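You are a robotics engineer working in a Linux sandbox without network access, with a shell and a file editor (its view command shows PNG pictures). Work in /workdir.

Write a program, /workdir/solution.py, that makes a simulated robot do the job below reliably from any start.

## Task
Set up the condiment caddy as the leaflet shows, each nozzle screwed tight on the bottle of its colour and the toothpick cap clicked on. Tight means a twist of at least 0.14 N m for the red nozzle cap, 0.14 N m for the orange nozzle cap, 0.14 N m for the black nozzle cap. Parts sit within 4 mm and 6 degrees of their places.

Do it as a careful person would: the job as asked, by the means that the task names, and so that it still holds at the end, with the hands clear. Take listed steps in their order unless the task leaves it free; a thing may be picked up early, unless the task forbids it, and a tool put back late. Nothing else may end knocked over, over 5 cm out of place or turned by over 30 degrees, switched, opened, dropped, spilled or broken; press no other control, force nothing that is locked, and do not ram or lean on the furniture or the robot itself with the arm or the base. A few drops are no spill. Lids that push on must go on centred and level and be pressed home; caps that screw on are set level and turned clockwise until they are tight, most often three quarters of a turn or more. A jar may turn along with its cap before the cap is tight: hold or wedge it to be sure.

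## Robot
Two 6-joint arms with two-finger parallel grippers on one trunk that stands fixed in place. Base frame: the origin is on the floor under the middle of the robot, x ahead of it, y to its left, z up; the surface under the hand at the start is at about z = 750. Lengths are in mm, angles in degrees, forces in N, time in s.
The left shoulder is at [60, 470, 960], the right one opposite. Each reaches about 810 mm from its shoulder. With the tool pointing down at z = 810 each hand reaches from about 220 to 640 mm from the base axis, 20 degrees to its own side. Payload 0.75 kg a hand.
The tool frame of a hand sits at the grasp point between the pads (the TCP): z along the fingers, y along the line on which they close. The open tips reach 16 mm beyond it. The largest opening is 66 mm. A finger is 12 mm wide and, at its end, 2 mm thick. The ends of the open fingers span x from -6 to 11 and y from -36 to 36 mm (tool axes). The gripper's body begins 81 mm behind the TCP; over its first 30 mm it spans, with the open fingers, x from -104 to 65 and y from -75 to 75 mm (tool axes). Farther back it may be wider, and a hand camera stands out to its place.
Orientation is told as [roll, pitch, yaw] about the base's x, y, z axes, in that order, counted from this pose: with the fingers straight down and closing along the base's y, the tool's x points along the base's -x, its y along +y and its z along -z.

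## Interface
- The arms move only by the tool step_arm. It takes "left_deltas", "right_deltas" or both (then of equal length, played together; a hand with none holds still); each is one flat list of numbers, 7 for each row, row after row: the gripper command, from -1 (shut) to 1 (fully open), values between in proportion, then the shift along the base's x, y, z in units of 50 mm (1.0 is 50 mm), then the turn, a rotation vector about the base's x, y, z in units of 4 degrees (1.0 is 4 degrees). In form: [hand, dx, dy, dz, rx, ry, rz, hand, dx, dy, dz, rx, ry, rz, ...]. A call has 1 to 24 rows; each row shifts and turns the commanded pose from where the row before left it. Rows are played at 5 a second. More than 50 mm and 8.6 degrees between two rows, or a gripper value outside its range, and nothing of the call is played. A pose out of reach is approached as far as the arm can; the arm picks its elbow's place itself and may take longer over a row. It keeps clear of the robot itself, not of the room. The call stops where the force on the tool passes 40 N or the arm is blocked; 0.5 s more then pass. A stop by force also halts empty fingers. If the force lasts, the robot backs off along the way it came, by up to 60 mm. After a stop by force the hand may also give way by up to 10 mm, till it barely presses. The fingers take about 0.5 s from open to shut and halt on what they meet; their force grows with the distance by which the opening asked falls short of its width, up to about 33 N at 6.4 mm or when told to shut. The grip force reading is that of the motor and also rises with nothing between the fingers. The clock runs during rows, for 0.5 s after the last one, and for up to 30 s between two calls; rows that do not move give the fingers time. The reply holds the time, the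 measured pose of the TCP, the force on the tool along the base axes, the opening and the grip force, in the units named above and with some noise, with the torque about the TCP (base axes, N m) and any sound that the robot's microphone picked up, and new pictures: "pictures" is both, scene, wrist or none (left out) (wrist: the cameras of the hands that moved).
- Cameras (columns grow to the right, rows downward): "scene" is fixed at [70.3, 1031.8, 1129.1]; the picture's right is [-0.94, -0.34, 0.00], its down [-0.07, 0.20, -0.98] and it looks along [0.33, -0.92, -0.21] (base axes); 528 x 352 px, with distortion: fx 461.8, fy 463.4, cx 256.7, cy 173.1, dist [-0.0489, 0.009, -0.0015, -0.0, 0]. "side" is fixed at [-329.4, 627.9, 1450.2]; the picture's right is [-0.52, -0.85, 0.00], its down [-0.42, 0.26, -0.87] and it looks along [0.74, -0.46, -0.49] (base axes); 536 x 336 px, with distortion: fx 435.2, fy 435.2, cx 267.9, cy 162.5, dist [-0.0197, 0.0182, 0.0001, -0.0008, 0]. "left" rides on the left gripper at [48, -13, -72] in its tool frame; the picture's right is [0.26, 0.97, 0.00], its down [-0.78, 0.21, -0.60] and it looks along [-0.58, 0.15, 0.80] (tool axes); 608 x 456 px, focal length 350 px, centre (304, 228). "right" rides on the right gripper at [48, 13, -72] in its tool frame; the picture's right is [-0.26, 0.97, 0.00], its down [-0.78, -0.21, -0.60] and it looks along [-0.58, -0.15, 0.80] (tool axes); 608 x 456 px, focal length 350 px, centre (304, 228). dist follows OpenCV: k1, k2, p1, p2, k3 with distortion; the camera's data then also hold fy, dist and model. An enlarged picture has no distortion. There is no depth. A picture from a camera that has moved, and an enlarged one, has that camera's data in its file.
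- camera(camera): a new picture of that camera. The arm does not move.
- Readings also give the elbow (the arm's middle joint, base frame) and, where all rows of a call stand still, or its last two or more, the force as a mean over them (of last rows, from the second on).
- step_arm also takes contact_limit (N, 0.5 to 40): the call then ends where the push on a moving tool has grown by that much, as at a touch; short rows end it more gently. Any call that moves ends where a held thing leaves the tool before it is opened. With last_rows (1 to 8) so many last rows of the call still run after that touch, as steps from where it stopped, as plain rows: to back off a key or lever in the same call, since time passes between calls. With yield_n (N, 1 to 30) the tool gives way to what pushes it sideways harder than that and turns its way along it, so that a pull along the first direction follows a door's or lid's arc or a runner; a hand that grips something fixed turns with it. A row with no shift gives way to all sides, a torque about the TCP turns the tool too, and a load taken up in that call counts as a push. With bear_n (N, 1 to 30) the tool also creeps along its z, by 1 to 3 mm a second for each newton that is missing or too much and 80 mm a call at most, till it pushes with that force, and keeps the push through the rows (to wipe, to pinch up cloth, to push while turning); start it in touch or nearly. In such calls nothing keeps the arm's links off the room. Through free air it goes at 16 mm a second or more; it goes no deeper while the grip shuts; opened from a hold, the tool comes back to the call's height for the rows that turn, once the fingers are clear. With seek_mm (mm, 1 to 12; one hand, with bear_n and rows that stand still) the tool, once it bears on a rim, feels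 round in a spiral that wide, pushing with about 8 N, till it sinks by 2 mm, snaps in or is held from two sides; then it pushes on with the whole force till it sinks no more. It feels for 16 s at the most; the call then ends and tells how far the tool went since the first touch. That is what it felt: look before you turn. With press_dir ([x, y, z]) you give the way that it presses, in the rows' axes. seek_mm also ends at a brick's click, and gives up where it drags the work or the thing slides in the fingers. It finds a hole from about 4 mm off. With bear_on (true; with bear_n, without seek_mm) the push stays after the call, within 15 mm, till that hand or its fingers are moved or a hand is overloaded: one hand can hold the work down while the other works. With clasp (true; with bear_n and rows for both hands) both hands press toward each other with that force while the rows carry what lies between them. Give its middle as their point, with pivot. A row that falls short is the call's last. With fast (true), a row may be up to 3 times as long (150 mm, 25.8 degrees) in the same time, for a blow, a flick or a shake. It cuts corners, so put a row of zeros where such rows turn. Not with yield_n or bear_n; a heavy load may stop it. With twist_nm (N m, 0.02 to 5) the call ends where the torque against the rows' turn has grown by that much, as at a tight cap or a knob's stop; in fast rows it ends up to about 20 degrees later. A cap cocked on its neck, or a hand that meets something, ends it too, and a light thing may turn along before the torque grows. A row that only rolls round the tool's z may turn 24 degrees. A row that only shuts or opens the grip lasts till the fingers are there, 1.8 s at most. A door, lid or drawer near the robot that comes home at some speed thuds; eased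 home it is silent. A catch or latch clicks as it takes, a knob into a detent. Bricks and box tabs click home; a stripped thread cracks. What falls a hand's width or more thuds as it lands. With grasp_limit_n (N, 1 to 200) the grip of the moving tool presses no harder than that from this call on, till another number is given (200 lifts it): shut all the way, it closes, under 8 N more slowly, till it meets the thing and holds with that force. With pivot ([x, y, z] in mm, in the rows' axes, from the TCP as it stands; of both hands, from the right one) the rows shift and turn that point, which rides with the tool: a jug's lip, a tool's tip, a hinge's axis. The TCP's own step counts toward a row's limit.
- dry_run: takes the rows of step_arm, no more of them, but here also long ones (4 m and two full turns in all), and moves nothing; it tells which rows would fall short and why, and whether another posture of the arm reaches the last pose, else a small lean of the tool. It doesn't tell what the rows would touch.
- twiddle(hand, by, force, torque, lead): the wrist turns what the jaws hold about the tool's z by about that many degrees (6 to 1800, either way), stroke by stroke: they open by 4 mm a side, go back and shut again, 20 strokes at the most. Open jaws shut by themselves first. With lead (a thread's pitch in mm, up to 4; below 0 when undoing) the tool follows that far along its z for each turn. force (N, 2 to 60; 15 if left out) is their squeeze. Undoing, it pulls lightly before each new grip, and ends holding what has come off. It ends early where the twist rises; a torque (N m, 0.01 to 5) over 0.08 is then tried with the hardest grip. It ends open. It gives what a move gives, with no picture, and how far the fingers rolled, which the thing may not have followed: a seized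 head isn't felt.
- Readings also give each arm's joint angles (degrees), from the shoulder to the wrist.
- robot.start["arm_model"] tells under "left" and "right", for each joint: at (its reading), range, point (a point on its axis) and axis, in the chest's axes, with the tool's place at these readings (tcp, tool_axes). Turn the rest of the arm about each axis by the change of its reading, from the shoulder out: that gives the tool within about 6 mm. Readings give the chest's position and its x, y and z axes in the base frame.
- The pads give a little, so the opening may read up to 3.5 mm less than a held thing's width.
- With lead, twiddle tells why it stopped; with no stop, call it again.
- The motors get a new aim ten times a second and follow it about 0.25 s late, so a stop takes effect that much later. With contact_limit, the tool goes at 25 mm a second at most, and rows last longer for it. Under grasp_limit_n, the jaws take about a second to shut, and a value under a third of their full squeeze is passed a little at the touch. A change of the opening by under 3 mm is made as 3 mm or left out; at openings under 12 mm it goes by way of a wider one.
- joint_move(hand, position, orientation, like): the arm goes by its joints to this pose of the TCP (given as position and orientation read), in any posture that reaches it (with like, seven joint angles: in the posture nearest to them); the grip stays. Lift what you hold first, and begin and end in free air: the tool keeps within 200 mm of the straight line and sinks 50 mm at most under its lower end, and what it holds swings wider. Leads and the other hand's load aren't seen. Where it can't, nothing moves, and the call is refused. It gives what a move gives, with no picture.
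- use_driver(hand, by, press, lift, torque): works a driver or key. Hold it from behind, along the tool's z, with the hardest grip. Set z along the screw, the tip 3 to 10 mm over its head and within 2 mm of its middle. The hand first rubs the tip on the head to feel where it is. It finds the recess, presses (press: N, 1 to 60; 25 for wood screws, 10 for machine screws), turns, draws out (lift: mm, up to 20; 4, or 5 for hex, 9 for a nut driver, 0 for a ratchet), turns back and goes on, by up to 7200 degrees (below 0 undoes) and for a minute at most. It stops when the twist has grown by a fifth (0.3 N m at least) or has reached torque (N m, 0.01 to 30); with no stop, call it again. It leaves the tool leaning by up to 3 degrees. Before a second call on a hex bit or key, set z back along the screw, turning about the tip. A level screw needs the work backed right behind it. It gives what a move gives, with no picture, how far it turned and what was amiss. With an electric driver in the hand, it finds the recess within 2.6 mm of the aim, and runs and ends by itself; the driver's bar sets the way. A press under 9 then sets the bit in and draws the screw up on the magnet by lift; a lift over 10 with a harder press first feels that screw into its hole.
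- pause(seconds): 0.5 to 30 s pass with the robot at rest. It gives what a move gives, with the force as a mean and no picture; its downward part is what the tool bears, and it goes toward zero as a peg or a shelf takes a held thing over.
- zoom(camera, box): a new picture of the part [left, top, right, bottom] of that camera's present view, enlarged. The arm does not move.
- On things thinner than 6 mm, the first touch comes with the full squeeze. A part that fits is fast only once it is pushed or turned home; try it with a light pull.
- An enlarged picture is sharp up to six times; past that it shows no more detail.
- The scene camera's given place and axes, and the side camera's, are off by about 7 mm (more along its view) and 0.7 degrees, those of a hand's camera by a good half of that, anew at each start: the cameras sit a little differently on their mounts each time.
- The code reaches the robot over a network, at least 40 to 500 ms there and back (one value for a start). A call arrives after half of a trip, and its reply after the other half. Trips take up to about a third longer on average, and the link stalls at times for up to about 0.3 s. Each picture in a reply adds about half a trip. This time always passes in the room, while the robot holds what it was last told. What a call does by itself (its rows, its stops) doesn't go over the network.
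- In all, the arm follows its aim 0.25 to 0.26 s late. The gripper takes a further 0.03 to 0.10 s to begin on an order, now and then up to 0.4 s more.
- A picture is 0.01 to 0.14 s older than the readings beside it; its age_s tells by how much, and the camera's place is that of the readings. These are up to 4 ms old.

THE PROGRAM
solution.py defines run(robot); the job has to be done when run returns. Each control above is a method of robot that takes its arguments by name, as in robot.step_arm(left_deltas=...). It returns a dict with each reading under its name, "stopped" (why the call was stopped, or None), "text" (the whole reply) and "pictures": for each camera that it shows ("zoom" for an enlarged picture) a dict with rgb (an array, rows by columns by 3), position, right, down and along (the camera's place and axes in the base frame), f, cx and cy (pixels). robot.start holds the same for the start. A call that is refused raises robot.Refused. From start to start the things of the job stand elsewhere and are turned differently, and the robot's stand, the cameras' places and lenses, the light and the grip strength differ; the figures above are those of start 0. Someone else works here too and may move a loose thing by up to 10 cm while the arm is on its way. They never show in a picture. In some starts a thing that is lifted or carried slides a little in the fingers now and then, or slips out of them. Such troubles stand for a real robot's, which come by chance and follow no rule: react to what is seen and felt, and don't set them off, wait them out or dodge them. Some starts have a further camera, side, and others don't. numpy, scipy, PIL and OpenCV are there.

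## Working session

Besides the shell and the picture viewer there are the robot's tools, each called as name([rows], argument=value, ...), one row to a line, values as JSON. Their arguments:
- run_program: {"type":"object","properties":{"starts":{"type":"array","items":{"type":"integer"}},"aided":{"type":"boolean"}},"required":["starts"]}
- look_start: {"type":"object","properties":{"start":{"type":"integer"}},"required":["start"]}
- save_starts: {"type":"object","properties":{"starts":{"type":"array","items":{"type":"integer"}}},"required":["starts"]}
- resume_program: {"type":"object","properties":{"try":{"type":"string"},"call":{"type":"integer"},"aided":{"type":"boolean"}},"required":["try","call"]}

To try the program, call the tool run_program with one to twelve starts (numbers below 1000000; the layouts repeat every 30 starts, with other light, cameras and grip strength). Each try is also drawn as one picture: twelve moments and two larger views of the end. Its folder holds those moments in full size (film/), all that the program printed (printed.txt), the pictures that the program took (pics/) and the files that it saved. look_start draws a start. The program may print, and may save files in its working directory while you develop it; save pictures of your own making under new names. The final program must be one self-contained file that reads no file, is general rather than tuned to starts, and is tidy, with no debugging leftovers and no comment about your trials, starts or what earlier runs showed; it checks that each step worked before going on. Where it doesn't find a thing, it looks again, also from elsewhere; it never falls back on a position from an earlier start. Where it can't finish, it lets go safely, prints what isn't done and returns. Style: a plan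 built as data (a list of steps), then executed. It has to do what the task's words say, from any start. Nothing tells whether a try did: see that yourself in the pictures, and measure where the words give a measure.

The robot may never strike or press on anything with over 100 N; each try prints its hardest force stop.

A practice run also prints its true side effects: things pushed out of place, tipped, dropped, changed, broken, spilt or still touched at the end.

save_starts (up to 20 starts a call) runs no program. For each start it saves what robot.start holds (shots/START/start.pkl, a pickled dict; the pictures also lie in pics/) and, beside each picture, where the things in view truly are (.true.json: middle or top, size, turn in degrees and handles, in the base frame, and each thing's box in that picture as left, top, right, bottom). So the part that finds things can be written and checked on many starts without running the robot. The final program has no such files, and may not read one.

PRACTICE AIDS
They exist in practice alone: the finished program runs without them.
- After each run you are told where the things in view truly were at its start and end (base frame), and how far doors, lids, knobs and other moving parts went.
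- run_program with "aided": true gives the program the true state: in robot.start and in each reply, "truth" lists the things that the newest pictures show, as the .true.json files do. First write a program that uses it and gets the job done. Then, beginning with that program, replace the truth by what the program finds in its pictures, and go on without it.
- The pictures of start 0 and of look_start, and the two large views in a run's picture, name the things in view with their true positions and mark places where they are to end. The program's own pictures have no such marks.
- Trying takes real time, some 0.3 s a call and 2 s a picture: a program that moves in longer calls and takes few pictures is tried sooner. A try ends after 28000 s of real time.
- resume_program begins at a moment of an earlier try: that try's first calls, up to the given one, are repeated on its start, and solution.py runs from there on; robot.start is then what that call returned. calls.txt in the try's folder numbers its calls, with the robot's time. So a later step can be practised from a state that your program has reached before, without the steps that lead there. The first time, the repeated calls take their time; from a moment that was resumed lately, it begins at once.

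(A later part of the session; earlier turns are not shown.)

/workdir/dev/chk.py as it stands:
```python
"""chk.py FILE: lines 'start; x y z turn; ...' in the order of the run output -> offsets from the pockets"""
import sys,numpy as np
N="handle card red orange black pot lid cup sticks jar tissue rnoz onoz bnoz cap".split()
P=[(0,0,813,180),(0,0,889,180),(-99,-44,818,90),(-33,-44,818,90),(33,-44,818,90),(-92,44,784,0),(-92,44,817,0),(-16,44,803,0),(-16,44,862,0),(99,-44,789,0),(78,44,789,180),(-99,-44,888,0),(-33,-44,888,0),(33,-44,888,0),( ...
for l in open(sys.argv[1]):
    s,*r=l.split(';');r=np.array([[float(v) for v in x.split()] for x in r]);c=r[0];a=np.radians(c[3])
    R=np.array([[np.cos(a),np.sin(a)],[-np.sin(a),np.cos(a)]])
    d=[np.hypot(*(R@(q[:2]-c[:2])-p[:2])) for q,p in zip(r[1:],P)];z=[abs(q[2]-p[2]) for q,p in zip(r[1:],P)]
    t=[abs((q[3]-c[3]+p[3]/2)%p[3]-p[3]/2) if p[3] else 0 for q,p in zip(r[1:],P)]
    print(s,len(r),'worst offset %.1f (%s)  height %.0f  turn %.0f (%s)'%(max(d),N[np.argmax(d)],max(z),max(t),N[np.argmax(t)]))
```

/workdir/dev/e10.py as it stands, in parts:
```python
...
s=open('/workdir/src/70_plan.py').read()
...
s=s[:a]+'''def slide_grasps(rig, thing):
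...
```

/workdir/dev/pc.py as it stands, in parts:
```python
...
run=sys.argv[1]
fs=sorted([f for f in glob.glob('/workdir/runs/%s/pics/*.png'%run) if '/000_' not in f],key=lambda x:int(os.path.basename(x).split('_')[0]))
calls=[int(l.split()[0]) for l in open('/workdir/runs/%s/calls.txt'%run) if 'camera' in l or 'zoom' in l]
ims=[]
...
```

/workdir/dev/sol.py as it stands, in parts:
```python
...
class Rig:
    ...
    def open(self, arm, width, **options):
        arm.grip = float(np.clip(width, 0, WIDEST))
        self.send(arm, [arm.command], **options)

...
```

run_program(starts=[132,133,134,135,136,137,138,139,140,141,142,149])

```text
start 132: the program ran to its end; ended at 1144 s after 625 calls; force stops 0; side effects: none; picture: runs/045_start132/film.png
truly, at the start (base frame, mm): condiment caddy middle [497.0, -47.0, 767.0], turned 1.0 degrees; handle board middle [640.0, 284.0, 813.0], turned -88.0 degrees; table number middle [590.0, 283.0, 793.0], turned -88.0 degrees; chilli sauce bottle middle [311.0, 119.0, 810.0], turned -47.0 degrees; tomato sauce bottle middle [411.0, 382.0, 810.0], turned 132.0 degrees; soy sauce bottle middle [623.0, 97.0, 810.0], turned 135.0 degrees; relish pot middle [463.0, -402.0, 776.0], turned 170.0 degrees; pot lid middle [431.0, -183.0, 763.0], turned -15.0 degrees; chopstick cup middle [553.0, -296.0, 795.0], turned -39.0 degrees; chopstick bundle middle [309.0, -30.0, 763.0], turned -172.0 degrees; toothpick jar middle [426.0, -299.0, 781.0], turned 70.0 degrees; tissue box middle [355.0, -401.0, 781.0], turned 9.0 degrees; red nozzle cap middle [290.0, 208.0, 762.0], turned 95.0 degrees; orange nozzle cap middle [469.0, 289.0, 762.0], turned -62.0 degrees; black nozzle cap middle [425.0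, 92.0, 762.0], turned 144.0 degrees; toothpick jar cap middle [299.0, -181.0, 757.0], turned 28.0 degrees
truly, at the end (base frame, mm): condiment caddy middle [496.0, -48.0, 767.0], turned 1.0 degrees; handle board middle [497.0, -48.0, 813.0], turned -179.0 degrees; table number middle [498.0, -49.0, 889.0], turned 1.0 degrees; chilli sauce bottle middle [397.0, -95.0, 818.0], turned -89.0 degrees; tomato sauce bottle middle [463.0, -92.0, 818.0], turned 2.0 degrees; soy sauce bottle middle [530.0, -91.0, 818.0], turned -1.0 degrees; relish pot middle [403.0, -6.0, 784.0], turned -144.0 degrees; pot lid middle [403.0, -7.0, 817.0], turned 1.0 degrees; chopstick cup middle [481.0, -3.0, 803.0], turned -8.0 degrees; chopstick bundle middle [482.0, -4.0, 862.0], turned -14.0 degrees; toothpick jar middle [596.0, -89.0, 789.0], turned 161.0 degrees; tissue box middle [574.0, -2.0, 789.0], turned -179.0 degrees; red nozzle cap middle [397.0, -95.0, 888.0], turned -120.0 degrees; orange nozzle cap middle [463.0, -92.0, 888.0], turned -117.0 degrees; black nozzle cap middle [530.0, -91.0, 888.0], turned -63.0 degrees; toothpick jar cap middle [596.0, -89.0, 819.0], turned -31.0 degrees
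The caddy is set up.

start 133: the program ran to its end; ended at 1354 s after 772 calls; force stops 0; side effects: none; picture: runs/045_start133/film.png
truly, at the start (base frame, mm): condiment caddy middle [547.0, -69.0, 767.0], turned 67.0 degrees; handle board middle [679.0, 198.0, 813.0], turned -69.0 degrees; table number middle [633.0, 180.0, 793.0], turned -69.0 degrees; chilli sauce bottle middle [516.0, 182.0, 810.0], turned 89.0 degrees; tomato sauce bottle middle [502.0, 270.0, 810.0], turned -61.0 degrees; soy sauce bottle middle [471.0, 355.0, 810.0], turned -21.0 degrees; relish pot middle [688.0, -281.0, 776.0], turned 93.0 degrees; pot lid middle [556.0, -285.0, 763.0], turned -137.0 degrees; chopstick cup middle [460.0, -416.0, 795.0], turned -15.0 degrees; chopstick bundle middle [350.0, -147.0, 763.0], turned -168.0 degrees; toothpick jar middle [680.0, -369.0, 781.0], turned 60.0 degrees; tissue box middle [373.0, -390.0, 781.0], turned -148.0 degrees; red nozzle cap middle [416.0, 227.0, 762.0], turned 159.0 degrees; orange nozzle cap middle [372.0, 25.0, 762.0], turned -89.0 degrees; black nozzle cap middle [456.0, 151.0, 762.0], turned -76.0 degrees; toothpick jar cap middle [427.0, -263.0, 757.0], turned 100.0 degrees
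truly, at the end (base frame, mm): condiment caddy middle [548.0, -69.0, 767.0], turned 67.0 degrees; handle board middle [548.0, -70.0, 813.0], turned -113.0 degrees; table number middle [548.0, -69.0, 889.0], turned -113.0 degrees; chilli sauce bottle middle [549.0, -178.0, 818.0], turned 66.0 degrees; tomato sauce bottle middle [576.0, -116.0, 818.0], turned -26.0 degrees; soy sauce bottle middle [600.0, -56.0, 818.0], turned -25.0 degrees; relish pot middle [473.0, -137.0, 784.0], turned 85.0 degrees; pot lid middle [472.0, -138.0, 817.0], turned -116.0 degrees; chopstick cup middle [501.0, -66.0, 803.0], turned 22.0 degrees; chopstick bundle middle [502.0, -68.0, 862.0], turned 66.0 degrees; toothpick jar middle [628.0, 5.0, 789.0], turned 155.0 degrees; tissue box middle [537.0, 21.0, 789.0], turned -113.0 degrees; red nozzle cap middle [549.0, -178.0, 888.0], turned -155.0 degrees; orange nozzle cap middle [576.0, -116.0, 888.0], turned -9.0 degrees; black nozzle cap middle [600.0, -56.0, 888.0], turned -170.0 degrees; toothpick jar cap middle [628.0, 5.0, 819.0], turned -119.0 degrees
Trouble: the handle is not where it should be.
The caddy is set up.

start 134: the program ran to its end; ended at 1526 s after 798 calls; force stops 0; side effects: none; picture: runs/045_start134/film.png
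truly, at the start (base frame, mm): condiment caddy middle [561.0, -50.0, 767.0], turned 90.0 degrees; handle board middle [684.0, 215.0, 813.0], turned -91.0 degrees; table number middle [634.0, 216.0, 793.0], turned -91.0 degrees; chilli sauce bottle middle [418.0, 100.0, 810.0], turned 88.0 degrees; tomato sauce bottle middle [379.0, 176.0, 810.0], turned 8.0 degrees; soy sauce bottle middle [443.0, 271.0, 810.0], turned 172.0 degrees; relish pot middle [423.0, -132.0, 776.0], turned -103.0 degrees; pot lid middle [379.0, -298.0, 763.0], turned -37.0 degrees; chopstick cup middle [376.0, -205.0, 795.0], turned -94.0 degrees; chopstick bundle middle [302.0, 19.0, 763.0], turned -172.0 degrees; toothpick jar middle [508.0, -268.0, 781.0], turned 97.0 degrees; tissue box middle [561.0, -412.0, 781.0], turned 79.0 degrees; red nozzle cap middle [498.0, 152.0, 762.0], turned 143.0 degrees; orange nozzle cap middle [290.0, 173.0, 762.0], turned -128.0 degrees; black nozzle cap middle [424.0, -60.0, 762.0], turned -141.0 degrees; toothpick jar cap middle [306.0, -155.0, 757.0], turned -60.0 degrees
truly, at the end (base frame, mm): condiment caddy middle [561.0, -50.0, 767.0], turned 90.0 degrees; handle board middle [561.0, -51.0, 813.0], turned -90.0 degrees; table number middle [561.0, -51.0, 889.0], turned -90.0 degrees; chilli sauce bottle middle [603.0, -150.0, 818.0], turned 90.0 degrees; tomato sauce bottle middle [605.0, -83.0, 818.0], turned -92.0 degrees; soy sauce bottle middle [604.0, -18.0, 818.0], turned 90.0 degrees; relish pot middle [517.0, -143.0, 784.0], turned -104.0 degrees; pot lid middle [516.0, -144.0, 817.0], turned -23.0 degrees; chopstick cup middle [515.0, -66.0, 803.0], turned -125.0 degrees; chopstick bundle middle [515.0, -68.0, 862.0], turned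 74.0 degrees; toothpick jar middle [606.0, 48.0, 789.0], turned 111.0 degrees; tissue box middle [517.0, 28.0, 789.0], turned -90.0 degrees; red nozzle cap middle [603.0, -150.0, 888.0], turned -23.0 degrees; orange nozzle cap middle [605.0, -83.0, 888.0], turned -114.0 degrees; black nozzle cap middle [604.0, -18.0, 888.0], turned 0.0 degrees; toothpick jar cap middle [606.0, 48.0, 819.0], turned -32.0 degrees
The caddy is set up.

start 135: the program ran to its end; ended at 1222 s after 611 calls; force stops 0; side effects: none; picture: runs/045_start135/film.png
truly, at the start (base frame, mm): condiment caddy middle [453.0, 32.0, 767.0], turned 2.0 degrees; handle board middle [615.0, 284.0, 813.0], turned -61.0 degrees; table number middle [572.0, 259.0, 793.0], turned -61.0 degrees; chilli sauce bottle middle [643.0, 125.0, 810.0], turned 121.0 degrees; tomato sauce bottle middle [421.0, 181.0, 810.0], turned -75.0 degrees; soy sauce bottle middle [407.0, -104.0, 810.0], turned -77.0 degrees; relish pot middle [539.0, -305.0, 776.0], turned 162.0 degrees; pot lid middle [451.0, -311.0, 763.0], turned 27.0 degrees; chopstick cup middle [547.0, -100.0, 795.0], turned -13.0 degrees; chopstick bundle middle [272.0, -26.0, 763.0], turned 179.0 degrees; toothpick jar middle [498.0, -189.0, 781.0], turned 79.0 degrees; tissue box middle [352.0, -283.0, 781.0], turned 164.0 degrees; red nozzle cap middle [364.0, 271.0, 762.0], turned -16.0 degrees; orange nozzle cap middle [390.0, 373.0, 762.0], turned 57.0 degrees; black nozzle cap middle [273.0, 234.0, 762.0], turned -157.0 degrees; toothpick jar cap middle [274.0, -384.0, 757.0], turned 50.0 degrees
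truly, at the end (base frame, mm): condiment caddy middle [452.0, 31.0, 767.0], turned 2.0 degrees; handle board middle [451.0, 31.0, 813.0], turned 2.0 degrees; table number middle [451.0, 31.0, 889.0], turned 2.0 degrees; chilli sauce bottle middle [355.0, -16.0, 818.0], turned -177.0 degrees; tomato sauce bottle middle [420.0, -15.0, 818.0], turned -178.0 degrees; soy sauce bottle middle [485.0, -11.0, 818.0], turned -89.0 degrees; relish pot middle [359.0, 72.0, 784.0], turned -153.0 degrees; pot lid middle [359.0, 73.0, 817.0], turned 118.0 degrees; chopstick cup middle [435.0, 75.0, 803.0], turned 3.0 degrees; chopstick bundle middle [435.0, 76.0, 862.0], turned -29.0 degrees; toothpick jar middle [554.0, -9.0, 789.0], turned 140.0 degrees; tissue box middle [530.0, 77.0, 789.0], turned 2.0 degrees; red nozzle cap middle [355.0, -16.0, 888.0], turned 20.0 degrees; orange nozzle cap middle [420.0, -15.0, 888.0], turned 0.0 degrees; black nozzle cap middle [485.0, -11.0, 888.0], turned -120.0 degrees; toothpick jar cap middle [554.0, -9.0, 819.0], turned -114.0 degrees
The caddy is set up.

start 136: the program ran to its end; ended at 1235 s after 664 calls; force stops 0; side effects: none; picture: runs/045_start136/film.png
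truly, at the start (base frame, mm): condiment caddy middle [463.0, -61.0, 767.0], turned 90.0 degrees; handle board middle [688.0, 301.0, 813.0], turned -93.0 degrees; table number middle [638.0, 304.0, 793.0], turned -93.0 degrees; chilli sauce bottle middle [587.0, 152.0, 810.0], turned 125.0 degrees; tomato sauce bottle middle [339.0, 370.0, 810.0], turned 100.0 degrees; soy sauce bottle middle [486.0, 136.0, 810.0], turned -54.0 degrees; relish pot middle [541.0, -259.0, 776.0], turned 123.0 degrees; pot lid middle [634.0, -82.0, 763.0], turned -96.0 degrees; chopstick cup middle [434.0, -358.0, 795.0], turned -106.0 degrees; chopstick bundle middle [310.0, 0.0, 763.0], turned 177.0 degrees; toothpick jar middle [622.0, -259.0, 781.0], turned -129.0 degrees; tissue box middle [331.0, -309.0, 781.0], turned 106.0 degrees; red nozzle cap middle [503.0, 278.0, 762.0], turned 163.0 degrees; orange nozzle cap middle [434.0, 354.0, 762.0], turned -74.0 degrees; black nozzle cap middle [402.0, 183.0, 762.0], turned 1.0 degrees; toothpick jar cap middle [310.0, -175.0, 757.0], turned 84.0 degrees
truly, at the end (base frame, mm): condiment caddy middle [462.0, -62.0, 767.0], turned 90.0 degrees; handle board middle [463.0, -61.0, 813.0], turned -90.0 degrees; table number middle [463.0, -62.0, 889.0], turned -90.0 degrees; chilli sauce bottle middle [506.0, -160.0, 818.0], turned 2.0 degrees; tomato sauce bottle middle [505.0, -94.0, 818.0], turned -90.0 degrees; soy sauce bottle middle [506.0, -29.0, 818.0], turned 179.0 degrees; relish pot middle [420.0, -153.0, 784.0], turned 139.0 degrees; pot lid middle [421.0, -153.0, 817.0], turned -154.0 degrees; chopstick cup middle [419.0, -77.0, 803.0], turned -76.0 degrees; chopstick bundle middle [418.0, -77.0, 862.0], turned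 60.0 degrees; toothpick jar middle [505.0, 37.0, 789.0], turned -98.0 degrees; tissue box middle [419.0, 16.0, 789.0], turned -90.0 degrees; red nozzle cap middle [506.0, -160.0, 888.0], turned 78.0 degrees; orange nozzle cap middle [505.0, -94.0, 888.0], turned -28.0 degrees; black nozzle cap middle [506.0, -29.0, 888.0], turned -83.0 degrees; toothpick jar cap middle [505.0, 37.0, 819.0], turned 115.0 degrees
Trouble: the handle is not where it should be.
The caddy is set up.

start 137: the program ran to its end; ended at 1118 s after 607 calls; force stops 0; side effects: none; picture: runs/045_start137/film.png
truly, at the start (base frame, mm): condiment caddy middle [487.0, -179.0, 767.0], turned -111.0 degrees; handle board middle [608.0, 199.0, 813.0], turned -80.0 degrees; table number middle [559.0, 190.0, 793.0], turned -80.0 degrees; chilli sauce bottle middle [435.0, 196.0, 810.0], turned 157.0 degrees; tomato sauce bottle middle [362.0, 216.0, 810.0], turned 99.0 degrees; soy sauce bottle middle [461.0, 54.0, 810.0], turned 20.0 degrees; relish pot middle [437.0, -395.0, 776.0], turned 115.0 degrees; pot lid middle [422.0, -512.0, 763.0], turned -96.0 degrees; chopstick cup middle [532.0, -433.0, 795.0], turned -10.0 degrees; chopstick bundle middle [299.0, -149.0, 763.0], turned -174.0 degrees; toothpick jar middle [514.0, -493.0, 781.0], turned 174.0 degrees; tissue box middle [346.0, -435.0, 781.0], turned -33.0 degrees; red nozzle cap middle [283.0, 20.0, 762.0], turned -24.0 degrees; orange nozzle cap middle [312.0, 311.0, 762.0], turned 135.0 degrees; black nozzle cap middle [446.0, 302.0, 762.0], turned 73.0 degrees; toothpick jar cap middle [321.0, -309.0, 757.0], turned 53.0 degrees
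truly, at the end (base frame, mm): condiment caddy middle [486.0, -178.0, 767.0], turned -111.0 degrees; handle board middle [486.0, -179.0, 813.0], turned -111.0 degrees; table number middle [487.0, -179.0, 889.0], turned -111.0 degrees; chilli sauce bottle middle [479.0, -70.0, 818.0], turned -112.0 degrees; tomato sauce bottle middle [457.0, -131.0, 818.0], turned -110.0 degrees; soy sauce bottle middle [432.0, -194.0, 818.0], turned 69.0 degrees; relish pot middle [560.0, -108.0, 784.0], turned -160.0 degrees; pot lid middle [561.0, -107.0, 817.0], turned 5.0 degrees; chopstick cup middle [534.0, -178.0, 803.0], turned 30.0 degrees; chopstick bundle middle [533.0, -180.0, 862.0], turned -169.0 degrees; toothpick jar middle [410.0, -255.0, 789.0], turned -146.0 degrees; tissue box middle [500.0, -266.0, 789.0], turned 69.0 degrees; red nozzle cap middle [479.0, -70.0, 888.0], turned -17.0 degrees; orange nozzle cap middle [457.0, -131.0, 888.0], turned -67.0 degrees; black nozzle cap middle [432.0, -194.0, 888.0], turned -53.0 degrees; toothpick jar cap middle [410.0, -255.0, 819.0], turned 63.0 degrees
The caddy is set up.

start 138: the program ran to its end; ended at 1166 s after 587 calls; force stops 0; side effects: none; picture: runs/045_start138/film.png
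truly, at the start (base frame, mm): condiment caddy middle [409.0, -12.0, 767.0], turned -93.0 degrees; handle board middle [532.0, 204.0, 813.0], turned -95.0 degrees; table number middle [482.0, 208.0, 793.0], turned -95.0 degrees; chilli sauce bottle middle [628.0, 173.0, 810.0], turned -25.0 degrees; tomato sauce bottle middle [262.0, 319.0, 810.0], turned 138.0 degrees; soy sauce bottle middle [424.0, 337.0, 810.0], turned 177.0 degrees; relish pot middle [445.0, -277.0, 776.0], turned 84.0 degrees; pot lid middle [338.0, -324.0, 763.0], turned 115.0 degrees; chopstick cup middle [597.0, -45.0, 795.0], turned -63.0 degrees; chopstick bundle middle [270.0, -19.0, 763.0], turned -180.0 degrees; toothpick jar middle [431.0, -405.0, 781.0], turned 101.0 degrees; tissue box middle [561.0, -424.0, 781.0], turned 112.0 degrees; red nozzle cap middle [265.0, 393.0, 762.0], turned -128.0 degrees; orange nozzle cap middle [423.0, 409.0, 762.0], turned 177.0 degrees; black nozzle cap middle [340.0, 164.0, 762.0], turned 6.0 degrees; toothpick jar cap middle [571.0, -214.0, 757.0], turned -2.0 degrees
truly, at the end (base frame, mm): condiment caddy middle [409.0, -12.0, 767.0], turned -93.0 degrees; handle board middle [410.0, -11.0, 813.0], turned -93.0 degrees; table number middle [409.0, -10.0, 889.0], turned -93.0 degrees; chilli sauce bottle middle [370.0, 89.0, 818.0], turned -94.0 degrees; tomato sauce bottle middle [366.0, 24.0, 818.0], turned 88.0 degrees; soy sauce bottle middle [364.0, -42.0, 818.0], turned 87.0 degrees; relish pot middle [458.0, 77.0, 784.0], turned 36.0 degrees; pot lid middle [458.0, 78.0, 817.0], turned 66.0 degrees; chopstick cup middle [454.0, 1.0, 803.0], turned -50.0 degrees; chopstick bundle middle [453.0, 1.0, 862.0], turned 72.0 degrees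; toothpick jar middle [360.0, -108.0, 789.0], turned 143.0 degrees; tissue box middle [449.0, -91.0, 789.0], turned -92.0 degrees; red nozzle cap middle [370.0, 89.0, 888.0], turned -76.0 degrees; orange nozzle cap middle [366.0, 24.0, 888.0], turned 46.0 degrees; black nozzle cap middle [364.0, -42.0, 888.0], turned 162.0 degrees; toothpick jar cap middle [360.0, -108.0, 819.0], turned 25.0 degrees
The caddy is set up.

start 139: the program ran to its end; ended at 1201 s after 602 calls; force stops 0; side effects: none; picture: runs/045_start139/film.png
truly, at the start (base frame, mm): condiment caddy middle [431.0, -105.0, 767.0], turned -93.0 degrees; handle board middle [623.0, 149.0, 813.0], turned -56.0 degrees; table number middle [582.0, 121.0, 793.0], turned -56.0 degrees; chilli sauce bottle middle [302.0, 181.0, 810.0], turned 60.0 degrees; tomato sauce bottle middle [385.0, 259.0, 810.0], turned -132.0 degrees; soy sauce bottle middle [561.0, -115.0, 810.0], turned -100.0 degrees; relish pot middle [562.0, -317.0, 776.0], turned 120.0 degrees; pot lid middle [256.0, -286.0, 763.0], turned 130.0 degrees; chopstick cup middle [352.0, -311.0, 795.0], turned -59.0 degrees; chopstick bundle middle [304.0, -75.0, 763.0], turned -176.0 degrees; toothpick jar middle [576.0, -176.0, 781.0], turned 96.0 degrees; tissue box middle [335.0, -426.0, 781.0], turned -108.0 degrees; red nozzle cap middle [394.0, 116.0, 762.0], turned 110.0 degrees; orange nozzle cap middle [230.0, 63.0, 762.0], turned 179.0 degrees; black nozzle cap middle [489.0, 272.0, 762.0], turned -63.0 degrees; toothpick jar cap middle [225.0, -68.0, 757.0], turned 86.0 degrees
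truly, at the end (base frame, mm): condiment caddy middle [430.0, -105.0, 767.0], turned -93.0 degrees; handle board middle [431.0, -105.0, 813.0], turned -93.0 degrees; table number middle [430.0, -106.0, 889.0], turned -93.0 degrees; chilli sauce bottle middle [391.0, -4.0, 818.0], turned -3.0 degrees; tomato sauce bottle middle [388.0, -69.0, 818.0], turned -2.0 degrees; soy sauce bottle middle [385.0, -135.0, 818.0], turned -94.0 degrees; relish pot middle [479.0, -15.0, 784.0], turned 147.0 degrees; pot lid middle [480.0, -15.0, 817.0], turned 5.0 degrees; chopstick cup middle [475.0, -90.0, 803.0], turned -42.0 degrees; chopstick bundle middle [475.0, -90.0, 862.0], turned 26.0 degrees; toothpick jar middle [381.0, -202.0, 789.0], turned 64.0 degrees; tissue box middle [472.0, -185.0, 789.0], turned -93.0 degrees; red nozzle cap middle [391.0, -4.0, 888.0], turned -139.0 degrees; orange nozzle cap middle [388.0, -69.0, 888.0], turned 2.0 degrees; black nozzle cap middle [385.0, -135.0, 888.0], turned -31.0 degrees; toothpick jar cap middle [381.0, -202.0, 819.0], turned -42.0 degrees
The caddy is set up.

start 140: the program ran to its end; ended at 1310 s after 627 calls; force stops 0; side effects: none; picture: runs/045_start140/film.png
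truly, at the start (base frame, mm): condiment caddy middle [513.0, -91.0, 767.0], turned -80.0 degrees; handle board middle [678.0, 187.0, 813.0], turned -56.0 degrees; table number middle [637.0, 159.0, 793.0], turned -56.0 degrees; chilli sauce bottle middle [373.0, 351.0, 810.0], turned -106.0 degrees; tomato sauce bottle middle [660.0, 39.0, 810.0], turned 108.0 degrees; soy sauce bottle middle [425.0, 158.0, 810.0], turned 166.0 degrees; relish pot middle [648.0, -295.0, 776.0], turned -91.0 degrees; pot lid middle [489.0, -366.0, 763.0], turned 163.0 degrees; chopstick cup middle [619.0, -388.0, 795.0], turned 24.0 degrees; chopstick bundle middle [358.0, -172.0, 763.0], turned 173.0 degrees; toothpick jar middle [544.0, -278.0, 781.0], turned -105.0 degrees; tissue box middle [382.0, -330.0, 781.0], turned -2.0 degrees; red nozzle cap middle [532.0, 216.0, 762.0], turned -4.0 degrees; orange nozzle cap middle [487.0, 329.0, 762.0], turned 141.0 degrees; black nozzle cap middle [346.0, 206.0, 762.0], turned 57.0 degrees; toothpick jar cap middle [370.0, -406.0, 757.0], turned -28.0 degrees
truly, at the end (base frame, mm): condiment caddy middle [513.0, -91.0, 767.0], turned -81.0 degrees; handle board middle [514.0, -91.0, 813.0], turned -81.0 degrees; table number middle [514.0, -91.0, 889.0], turned -81.0 degrees; chilli sauce bottle middle [453.0, 1.0, 818.0], turned 9.0 degrees; tomato sauce bottle middle [464.0, -67.0, 818.0], turned 100.0 degrees; soy sauce bottle middle [475.0, -131.0, 818.0], turned -171.0 degrees; relish pot middle [543.0, 7.0, 784.0], turned -35.0 degrees; pot lid middle [543.0, 7.0, 817.0], turned 144.0 degrees; chopstick cup middle [555.0, -68.0, 803.0], turned 51.0 degrees; chopstick bundle middle [554.0, -67.0, 862.0], turned 117.0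 degrees; toothpick jar middle [486.0, -194.0, 789.0], turned -79.0 degrees; tissue box middle [571.0, -160.0, 789.0], turned -81.0 degrees; red nozzle cap middle [453.0, 1.0, 888.0], turned -95.0 degrees; orange nozzle cap middle [464.0, -67.0, 888.0], turned -23.0 degrees; black nozzle cap middle [475.0, -131.0, 888.0], turned 18.0 degrees; toothpick jar cap middle [486.0, -194.0, 819.0], turned 28.0 degrees
The caddy is set up.

start 141: the program ran to its end; ended at 1203 s after 675 calls; force stops 0; side effects: none; picture: runs/045_start141/film.png
truly, at the start (base frame, mm): condiment caddy middle [542.0, -5.0, 767.0], turned -99.0 degrees; handle board middle [622.0, 289.0, 813.0], turned -89.0 degrees; table number middle [572.0, 288.0, 793.0], turned -89.0 degrees; chilli sauce bottle middle [521.0, 425.0, 810.0], turned -14.0 degrees; tomato sauce bottle middle [451.0, 200.0, 810.0], turned 83.0 degrees; soy sauce bottle middle [731.0, 320.0, 810.0], turned -83.0 degrees; relish pot middle [576.0, -202.0, 776.0], turned -178.0 degrees; pot lid middle [581.0, -342.0, 763.0], turned 42.0 degrees; chopstick cup middle [429.0, -269.0, 795.0], turned 11.0 degrees; chopstick bundle middle [309.0, -51.0, 763.0], turned 168.0 degrees; toothpick jar middle [384.0, -61.0, 781.0], turned -30.0 degrees; tissue box middle [410.0, -330.0, 781.0], turned -3.0 degrees; red nozzle cap middle [303.0, 401.0, 762.0], turned 83.0 degrees; orange nozzle cap middle [307.0, 153.0, 762.0], turned -105.0 degrees; black nozzle cap middle [418.0, 344.0, 762.0], turned -65.0 degrees; toothpick jar cap middle [389.0, 87.0, 757.0], turned -130.0 degrees
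truly, at the end (base frame, mm): condiment caddy middle [541.0, -5.0, 767.0], turned -99.0 degrees; handle board middle [541.0, -4.0, 813.0], turned -99.0 degrees; table number middle [541.0, -4.0, 889.0], turned -99.0 degrees; chilli sauce bottle middle [514.0, 101.0, 818.0], turned -99.0 degrees; tomato sauce bottle middle [503.0, 36.0, 818.0], turned -101.0 degrees; soy sauce bottle middle [492.0, -29.0, 818.0], turned -101.0 degrees; relish pot middle [599.0, 78.0, 784.0], turned -113.0 degrees; pot lid middle [599.0, 78.0, 817.0], turned 125.0 degrees; chopstick cup middle [588.0, 3.0, 803.0], turned 106.0 degrees; chopstick bundle middle [587.0, 2.0, 862.0], turned 50.0 degrees; toothpick jar middle [481.0, -96.0, 789.0], turned -38.0 degrees; tissue box middle [574.0, -88.0, 789.0], turned -99.0 degrees; red nozzle cap middle [514.0, 101.0, 888.0], turned -11.0 degrees; orange nozzle cap middle [503.0, 36.0, 888.0], turned 2.0 degrees; black nozzle cap middle [492.0, -29.0, 888.0], turned 6.0 degrees; toothpick jar cap middle [481.0, -96.0, 819.0], turned -154.0 degrees
The caddy is set up.

start 142: the program ran to its end; ended at 1065 s after 595 calls; force stops 0; side effects: none; picture: runs/045_start142/film.png
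truly, at the start (base frame, mm): condiment caddy middle [490.0, -93.0, 767.0], turned -90.0 degrees; handle board middle [599.0, 218.0, 813.0], turned -122.0 degrees; table number middle [557.0, 244.0, 793.0], turned -122.0 degrees; chilli sauce bottle middle [300.0, 286.0, 810.0], turned -4.0 degrees; tomato sauce bottle middle [474.0, 92.0, 810.0], turned -111.0 degrees; soy sauce bottle middle [622.0, -9.0, 810.0], turned -58.0 degrees; relish pot middle [538.0, -433.0, 776.0], turned -154.0 degrees; pot lid middle [306.0, -438.0, 763.0], turned 171.0 degrees; chopstick cup middle [439.0, -334.0, 795.0], turned -107.0 degrees; chopstick bundle middle [352.0, 41.0, 763.0], turned 168.0 degrees; toothpick jar middle [555.0, -276.0, 781.0], turned 28.0 degrees; tissue box middle [527.0, -343.0, 781.0], turned -17.0 degrees; red nozzle cap middle [577.0, 362.0, 762.0], turned -151.0 degrees; orange nozzle cap middle [366.0, 385.0, 762.0], turned 31.0 degrees; black nozzle cap middle [463.0, 212.0, 762.0], turned -96.0 degrees; toothpick jar cap middle [300.0, -180.0, 757.0], turned -141.0 degrees
truly, at the end (base frame, mm): condiment caddy middle [490.0, -93.0, 767.0], turned -90.0 degrees; handle board middle [490.0, -93.0, 813.0], turned 90.0 degrees; table number middle [490.0, -94.0, 889.0], turned 90.0 degrees; chilli sauce bottle middle [446.0, 6.0, 818.0], turned 88.0 degrees; tomato sauce bottle middle [445.0, -61.0, 818.0], turned 179.0 degrees; soy sauce bottle middle [447.0, -127.0, 818.0], turned -90.0 degrees; relish pot middle [535.0, -1.0, 784.0], turned -154.0 degrees; pot lid middle [536.0, -1.0, 817.0], turned 6.0 degrees; chopstick cup middle [535.0, -76.0, 803.0], turned -91.0 degrees; chopstick bundle middle [534.0, -76.0, 862.0], turned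 16.0 degrees; toothpick jar middle [445.0, -192.0, 789.0], turned 29.0 degrees; tissue box middle [533.0, -172.0, 789.0], turned 90.0 degrees; red nozzle cap middle [446.0, 6.0, 888.0], turned -120.0 degrees; orange nozzle cap middle [445.0, -61.0, 888.0], turned 4.0 degrees; black nozzle cap middle [447.0, -127.0, 888.0], turned -30.0 degrees; toothpick jar cap middle [445.0, -192.0, 819.0], turned -126.0 degrees
The caddy is set up.

start 149: the program ran to its end; ended at 1362 s after 672 calls; force stops 0; side effects: none; picture: runs/045_start149/film.png
truly, at the start (base frame, mm): condiment caddy middle [428.0, -158.0, 767.0], turned -83.0 degrees; handle board middle [634.0, 96.0, 813.0], turned -89.0 degrees; table number middle [584.0, 96.0, 793.0], turned -89.0 degrees; chilli sauce bottle middle [382.0, 46.0, 810.0], turned -22.0 degrees; tomato sauce bottle middle [310.0, 140.0, 810.0], turned 47.0 degrees; soy sauce bottle middle [613.0, -70.0, 810.0], turned -1.0 degrees; relish pot middle [488.0, -408.0, 776.0], turned -59.0 degrees; pot lid middle [494.0, -551.0, 763.0], turned 138.0 degrees; chopstick cup middle [326.0, -540.0, 795.0], turned -155.0 degrees; chopstick bundle middle [288.0, -199.0, 763.0], turned 173.0 degrees; toothpick jar middle [246.0, -493.0, 781.0], turned -172.0 degrees; tissue box middle [336.0, -370.0, 781.0], turned 79.0 degrees; red nozzle cap middle [282.0, 221.0, 762.0], turned -160.0 degrees; orange nozzle cap middle [241.0, 16.0, 762.0], turned 180.0 degrees; black nozzle cap middle [296.0, -66.0, 762.0], turned -78.0 degrees; toothpick jar cap middle [255.0, -383.0, 757.0], turned 141.0 degrees
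truly, at the end (base frame, mm): condiment caddy middle [428.0, -158.0, 767.0], turned -83.0 degrees; handle board middle [429.0, -159.0, 813.0], turned -83.0 degrees; table number middle [429.0, -160.0, 889.0], turned -82.0 degrees; chilli sauce bottle middle [371.0, -64.0, 818.0], turned -83.0 degrees; tomato sauce bottle middle [380.0, -130.0, 818.0], turned -83.0 degrees; soy sauce bottle middle [389.0, -196.0, 818.0], turned -83.0 degrees; relish pot middle [459.0, -62.0, 784.0], turned -3.0 degrees; pot lid middle [459.0, -62.0, 817.0], turned -155.0 degrees; chopstick cup middle [470.0, -137.0, 803.0], turned -102.0 degrees; chopstick bundle middle [470.0, -136.0, 862.0], turned -143.0 degrees; toothpick jar middle [396.0, -262.0, 789.0], turned -120.0 degrees; tissue box middle [481.0, -229.0, 789.0], turned 97.0 degrees; red nozzle cap middle [371.0, -64.0, 888.0], turned -99.0 degrees; orange nozzle cap middle [380.0, -130.0, 888.0], turned 6.0 degrees; black nozzle cap middle [389.0, -196.0, 888.0], turned 125.0 degrees; toothpick jar cap middle [396.0, -262.0, 819.0], turned 89.0 degrees
Trouble: the red bottle is not where it should be.
Trouble: the red bottle is not where it should be.
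The caddy is set up.
```

```bash
cd /workdir && cat > dev/e045.txt <<'EOF'
132;496 -48 767 1;497 -48 813 -179;498 -49 889 1;397 -95 818 -89;463 -92 818 2;530 -91 818 -1;403 -6 784 0;403 -7 817 0;481 -3 803 0;482 -4 862 0;596 -89 789 0;574 -2 789 -179;397 -95 888 0;463 -92 888 0;530 -91 888 0;596 -89 819 0
133;548 -69 767 67;548 -70 813 -113;548 -69 889 -113;549 -178 818 66;576 -116 818 -26;600 -56 818 -25;473 -137 784 0;472 -138 817 0;501 -66 803 0;502 -68 862 0;628 5 789 0;537 21 789 -113;549 -178 888 0;576 -116 888 0;600 -56 888 0;628 5 819 0
134;561 -50 767 90;561 -51 813 -90;561 -51 889 -90;603 -150 818 90;605 -83 818 -92;604 -18 818 90;517 -143 784 0;516 -144 817 0;515 -66 803 0;515 -68 862 0;606 48 789 0;517 28 789 -90;603 -150 888 0;605 -83 888 0;604 -18 888 0;606 48 819 0
135;452 31 767 2;451 31 813 2;451 31 889 2;355 -16 818 -177;420 -15 818 -178;485 -11 818 -89;359 72 784 0;359 73 817 0;435 75 803 0;435 76 862 0;554 -9 789 0;530 77 789 2;355 -16 888 0;420 -15 888 0;485 -11 888 0;554 -9 819 0
136;462 -62 767 90;463 -61 813 -90;463 -62 889 -90;506 -160 818 2;505 -94 818 -90;506 -29 818 179;420 -153 784 0;421 -153 817 0;419 -77 803 0;418 -77 862 0;505 37 789 0;419 16 789 -90;506 -160 888 0;505 -94 888 0;506 -29 888 0;505 37 819 0
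137;486 -178 767 -111;486 -179 813 -111;487 -179 889 -111;479 -70 818 -112;457 -131 818 -110;432 -194 818 69;560 -108 784 0;561 -107 817 0;534 -178 803 0;533 -180 862 0;410 -255 789 0;500 -266 789 69;479 -70 888 0;457 -131 888 0;432 -194 888 0;410 -255 819 0
138;409 -12 767 -93;410 -11 813 -93;409 -10 889 -93;370 89 818 -94;366 24 818 88;364 -42 818 87;458 77 784 0;458 78 817 0;454 1 803 0;453 1 862 0;360 -108 789 0;449 -91 789 -92;370 89 888 0;366 24 888 0;364 -42 888 0;360 -108 819 0
139;430 -105 767 -93;431 -105 813 -93;430 -106 889 -93;391 -4 818 -3;388 -69 818 -2;385 -135 818 -94;479 -15 784 0;480 -15 817 0;475 -90 803 0;475 -90 862 0;381 -202 789 0;472 -185 789 -93;391 -4 888 0;388 -69 888 0;385 -135 888 0;381 -202 819 0
140;513 -91 767 -81;514 -91 813 -81;514 -91 889 -81;453 1 818 9;464 -67 818 100;475 -131 818 -171;543 7 784 0;543 7 817 0;555 -68 803 0;554 -67 862 0;486 -194 789 0;571 -160 789 -81;453 1 888 0;464 -67 888 0;475 -131 888 0;486 -194 819 0
141;541 -5 767 -99;541 -4 813 -99;541 -4 889 -99;514 101 818 -99;503 36 818 -101;492 -29 818 -101;599 78 784 0;599 78 817 0;588 3 803 0;587 2 862 0;481 -96 789 0;574 -88 789 -99;514 101 888 0;503 36 888 0;492 -29 888 0;481 -96 819 0
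142;490 -93 767 -90;490 -93 813 90;490 -94 889 90;446 6 818 88;445 -61 818 179;447 -127 818 -90;535 -1 784 0;536 -1 817 0;535 -76 803 0;534 -76 862 0;445 -192 789 0;533 -172 789 90;446 6 888 0;445 -61 888 0;447 -127 888 0;445 -192 819 0
149;428 -158 767 -83;429 -159 813 -83;429 -160 889 -82;371 -64 818 -83;380 -130 818 -83;389 -196 818 -83;459 -62 784 0;459 -62 817 0;470 -137 803 0;470 -136 862 0;396 -262 789 0;481 -229 789 97;371 -64 888 0;380 -130 888 0;389 -196 888 0;396 -262 819 0
EOF
python dev/chk.py dev/e045.txt
python - <<'EOF'
import cv2,numpy as np,glob
ims=[]
for d in sorted(glob.glob('/workdir/runs/043_start*')+glob.glob('/workdir/runs/045_start*'),key=lambda s:int(s.split('start')[1])):
    f=sorted(glob.glob(d+'/film/*.png'))[-1];im=cv2.resize(cv2.imread(f),(480,320));cv2.putText(im,d.split('start')[1],(5,22),0,0.7,(0,255,255),2);ims.append(im)
cv2.imwrite('/workdir/dev/t.png',np.vstack([np.hstack(ims[i:i+4]) for i in range(0,24,4)]))
EOF
```

```text
132 16 worst offset 2.8 (sticks)  height 0  turn 2 (black)
133 16 worst offset 1.6 (sticks)  height 0  turn 3 (orange)
134 16 worst offset 2.8 (sticks)  height 0  turn 2 (orange)
135 16 worst offset 1.7 (tissue)  height 0  turn 1 (red)
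136 16 worst offset 3.2 (lid)  height 0  turn 2 (red)
137 16 worst offset 1.5 (black)  height 0  turn 1 (red)
138 16 worst offset 2.0 (card)  height 0  turn 1 (red)
139 16 worst offset 2.2 (tissue)  height 0  turn 1 (orange)
140 16 worst offset 2.6 (tissue)  height 0  turn 1 (orange)
141 16 worst offset 2.0 (tissue)  height 0  turn 2 (orange)
142 16 worst offset 2.0 (lid)  height 0  turn 2 (red)
149 16 worst offset 2.2 (card)  height 0  turn 1 (card)
```

View /workdir/dev/t.png

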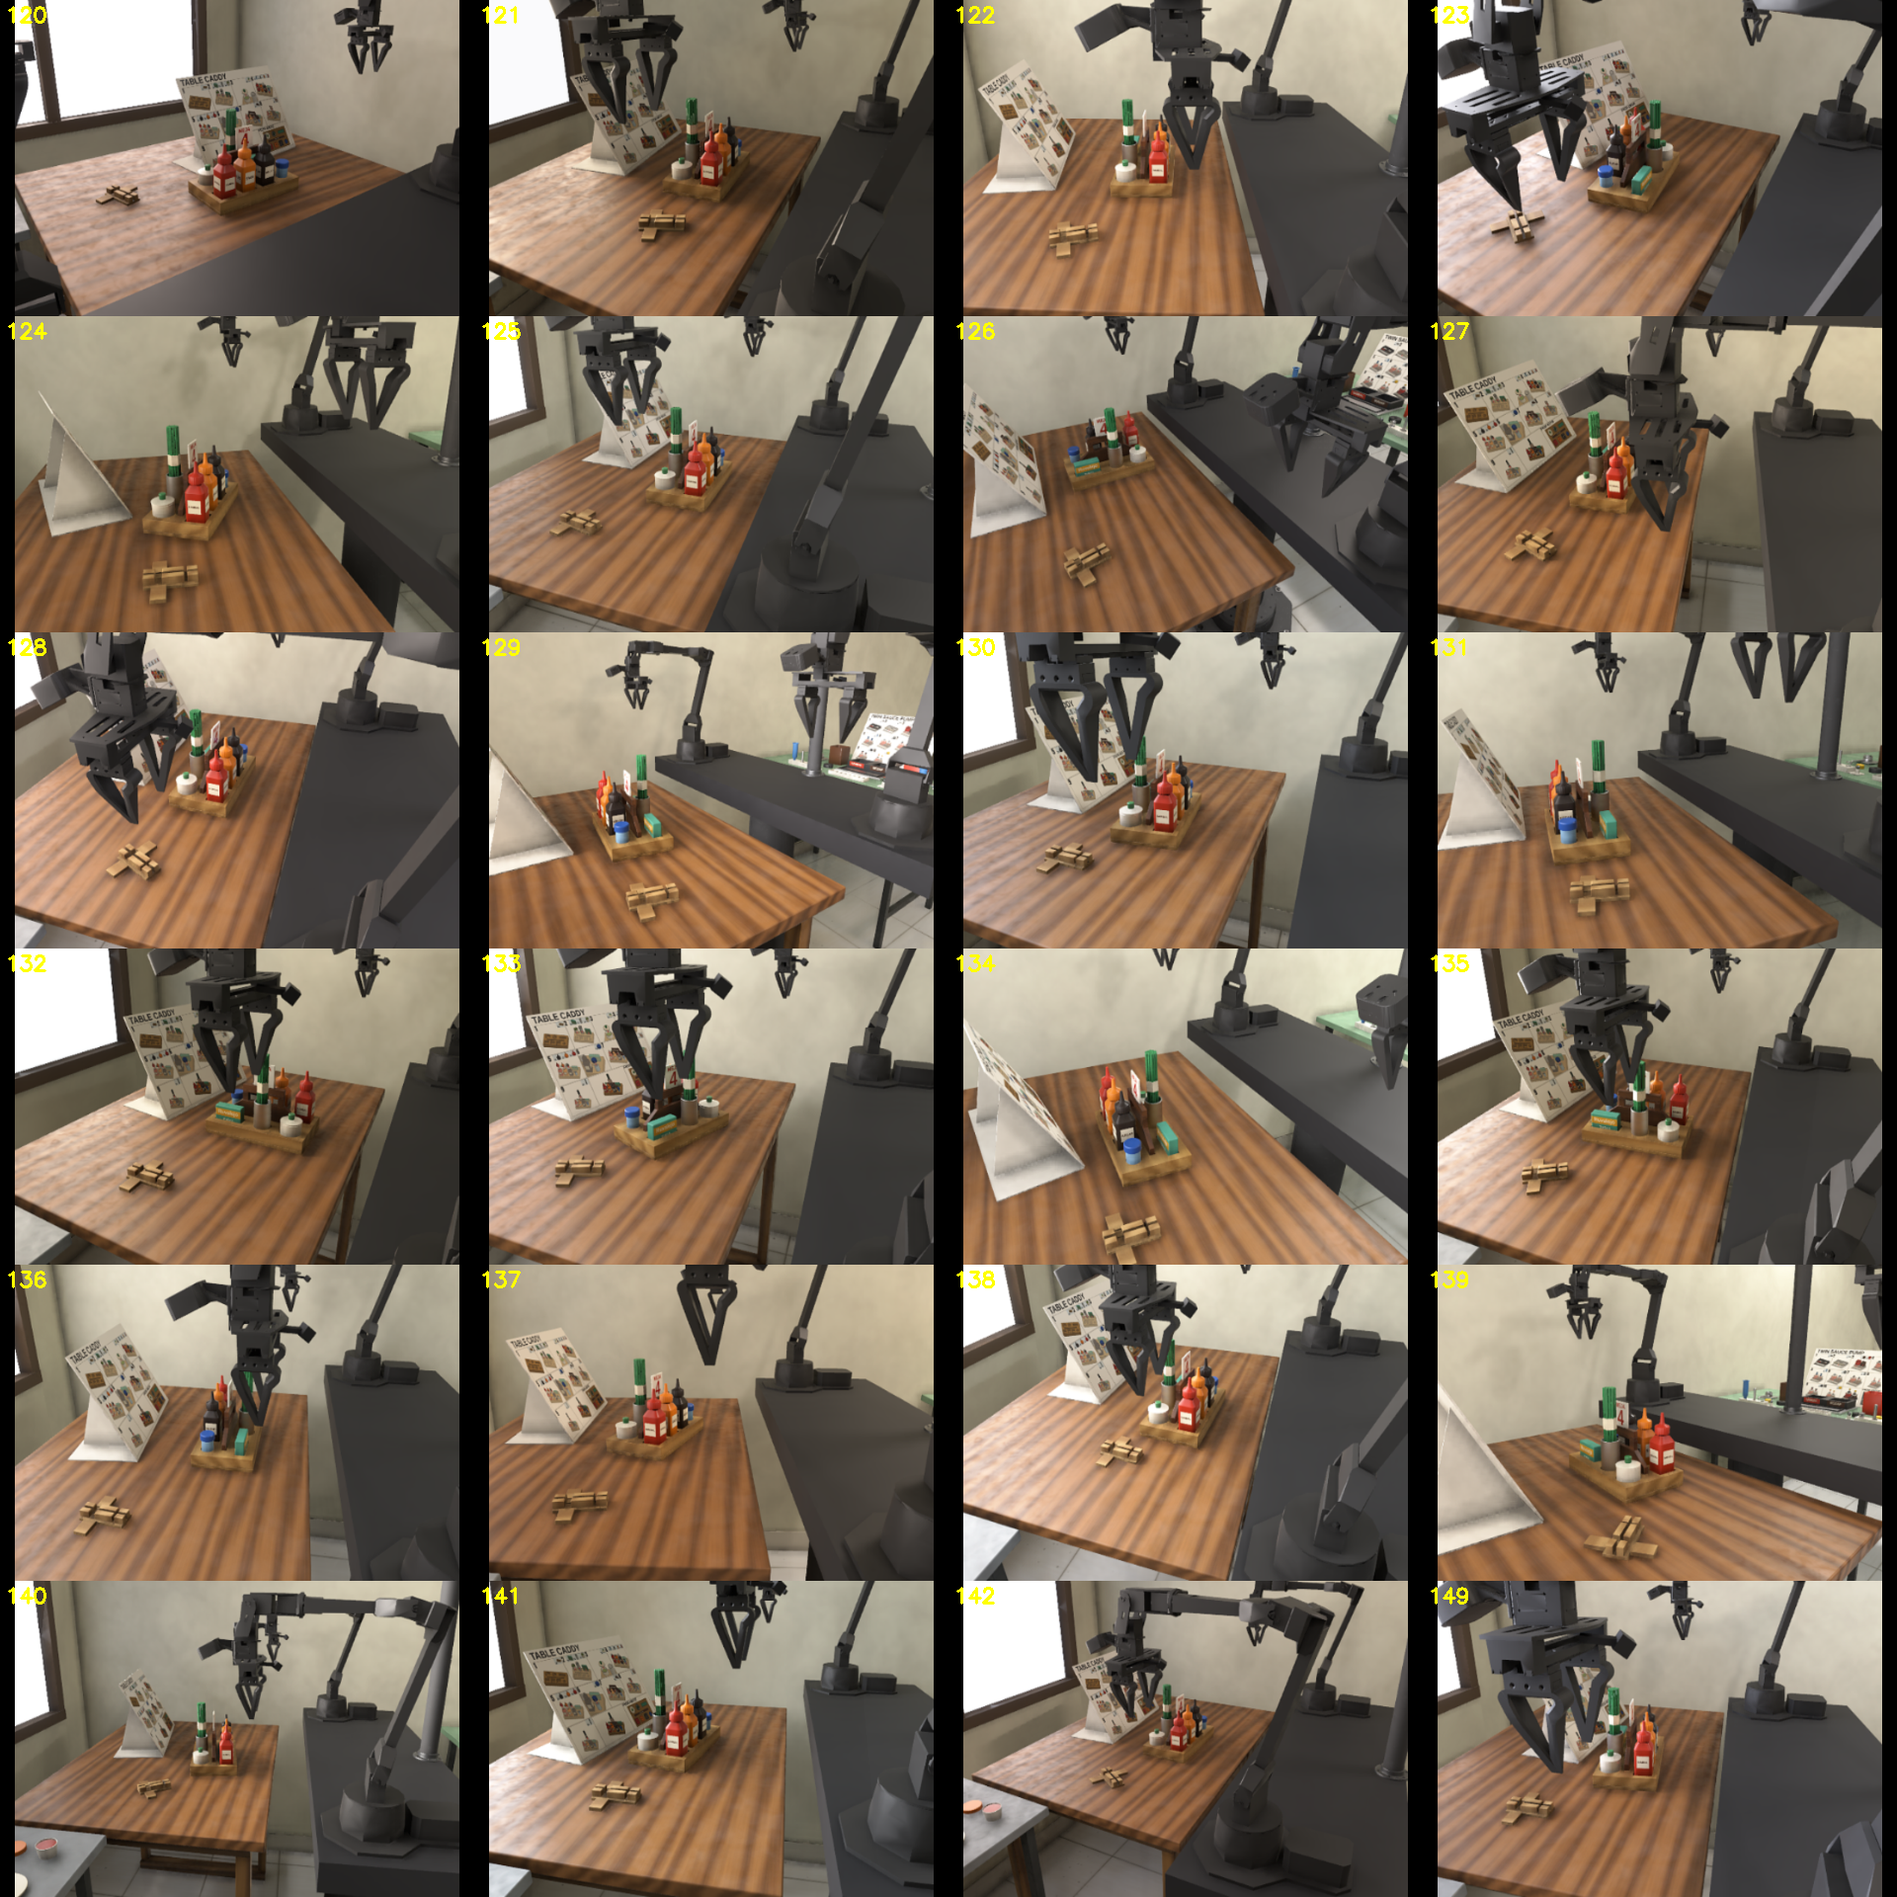

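```bash
cd /workdir/dev && cat > sheet.py <<'EOF'
"""sheet.py OUT RUN:from:to ... -> contact sheet of the pictures between two fractions of a run"""
import sys,glob,os,cv2,numpy as np
rows=[]
for a in sys.argv[2:]:
    run,lo,hi=a.split(':')
    fs=sorted([f for f in glob.glob('/workdir/runs/%s/pics/*.png'%run) if '/000_' not in f],key=lambda x:int(os.path.basename(x).split('_')[0]))
    calls=[l.split() for l in open('/workdir/runs/%s/calls.txt'%run) if 'camera' in l or 'zoom' in l]
    n=len(fs);ims=[]
    for f,c in list(zip(fs,calls))[int(float(lo)*n):int(float(hi)*n)]:
        if c[-1]=='zoom': continue
        im=cv2.resize(cv2.imread(f),(192,144),interpolation=cv2.INTER_AREA);cv2.putText(im,run[-3:]+' '+c[0]+f.split('_')[-1][0],(3,14),0,0.5,(0,255,255),2);ims.append(im)
    while len(ims)%10: ims.append(np.zeros_like(ims[0]))
    rows+=[np.hstack(ims[i:i+10]) for i in range(0,len(ims),10)]
cv2.imwrite(sys.argv[1],np.vstack(rows))
EOF
python sheet.py t1.png 043_start125:0.72:0.9 045_start133:0.72:0.9 045_start136:0.72:0.9; python sheet.py t2.png 045_start149:0.25:0.52 043_start122:0.84:1
```

```text
(no output)
```

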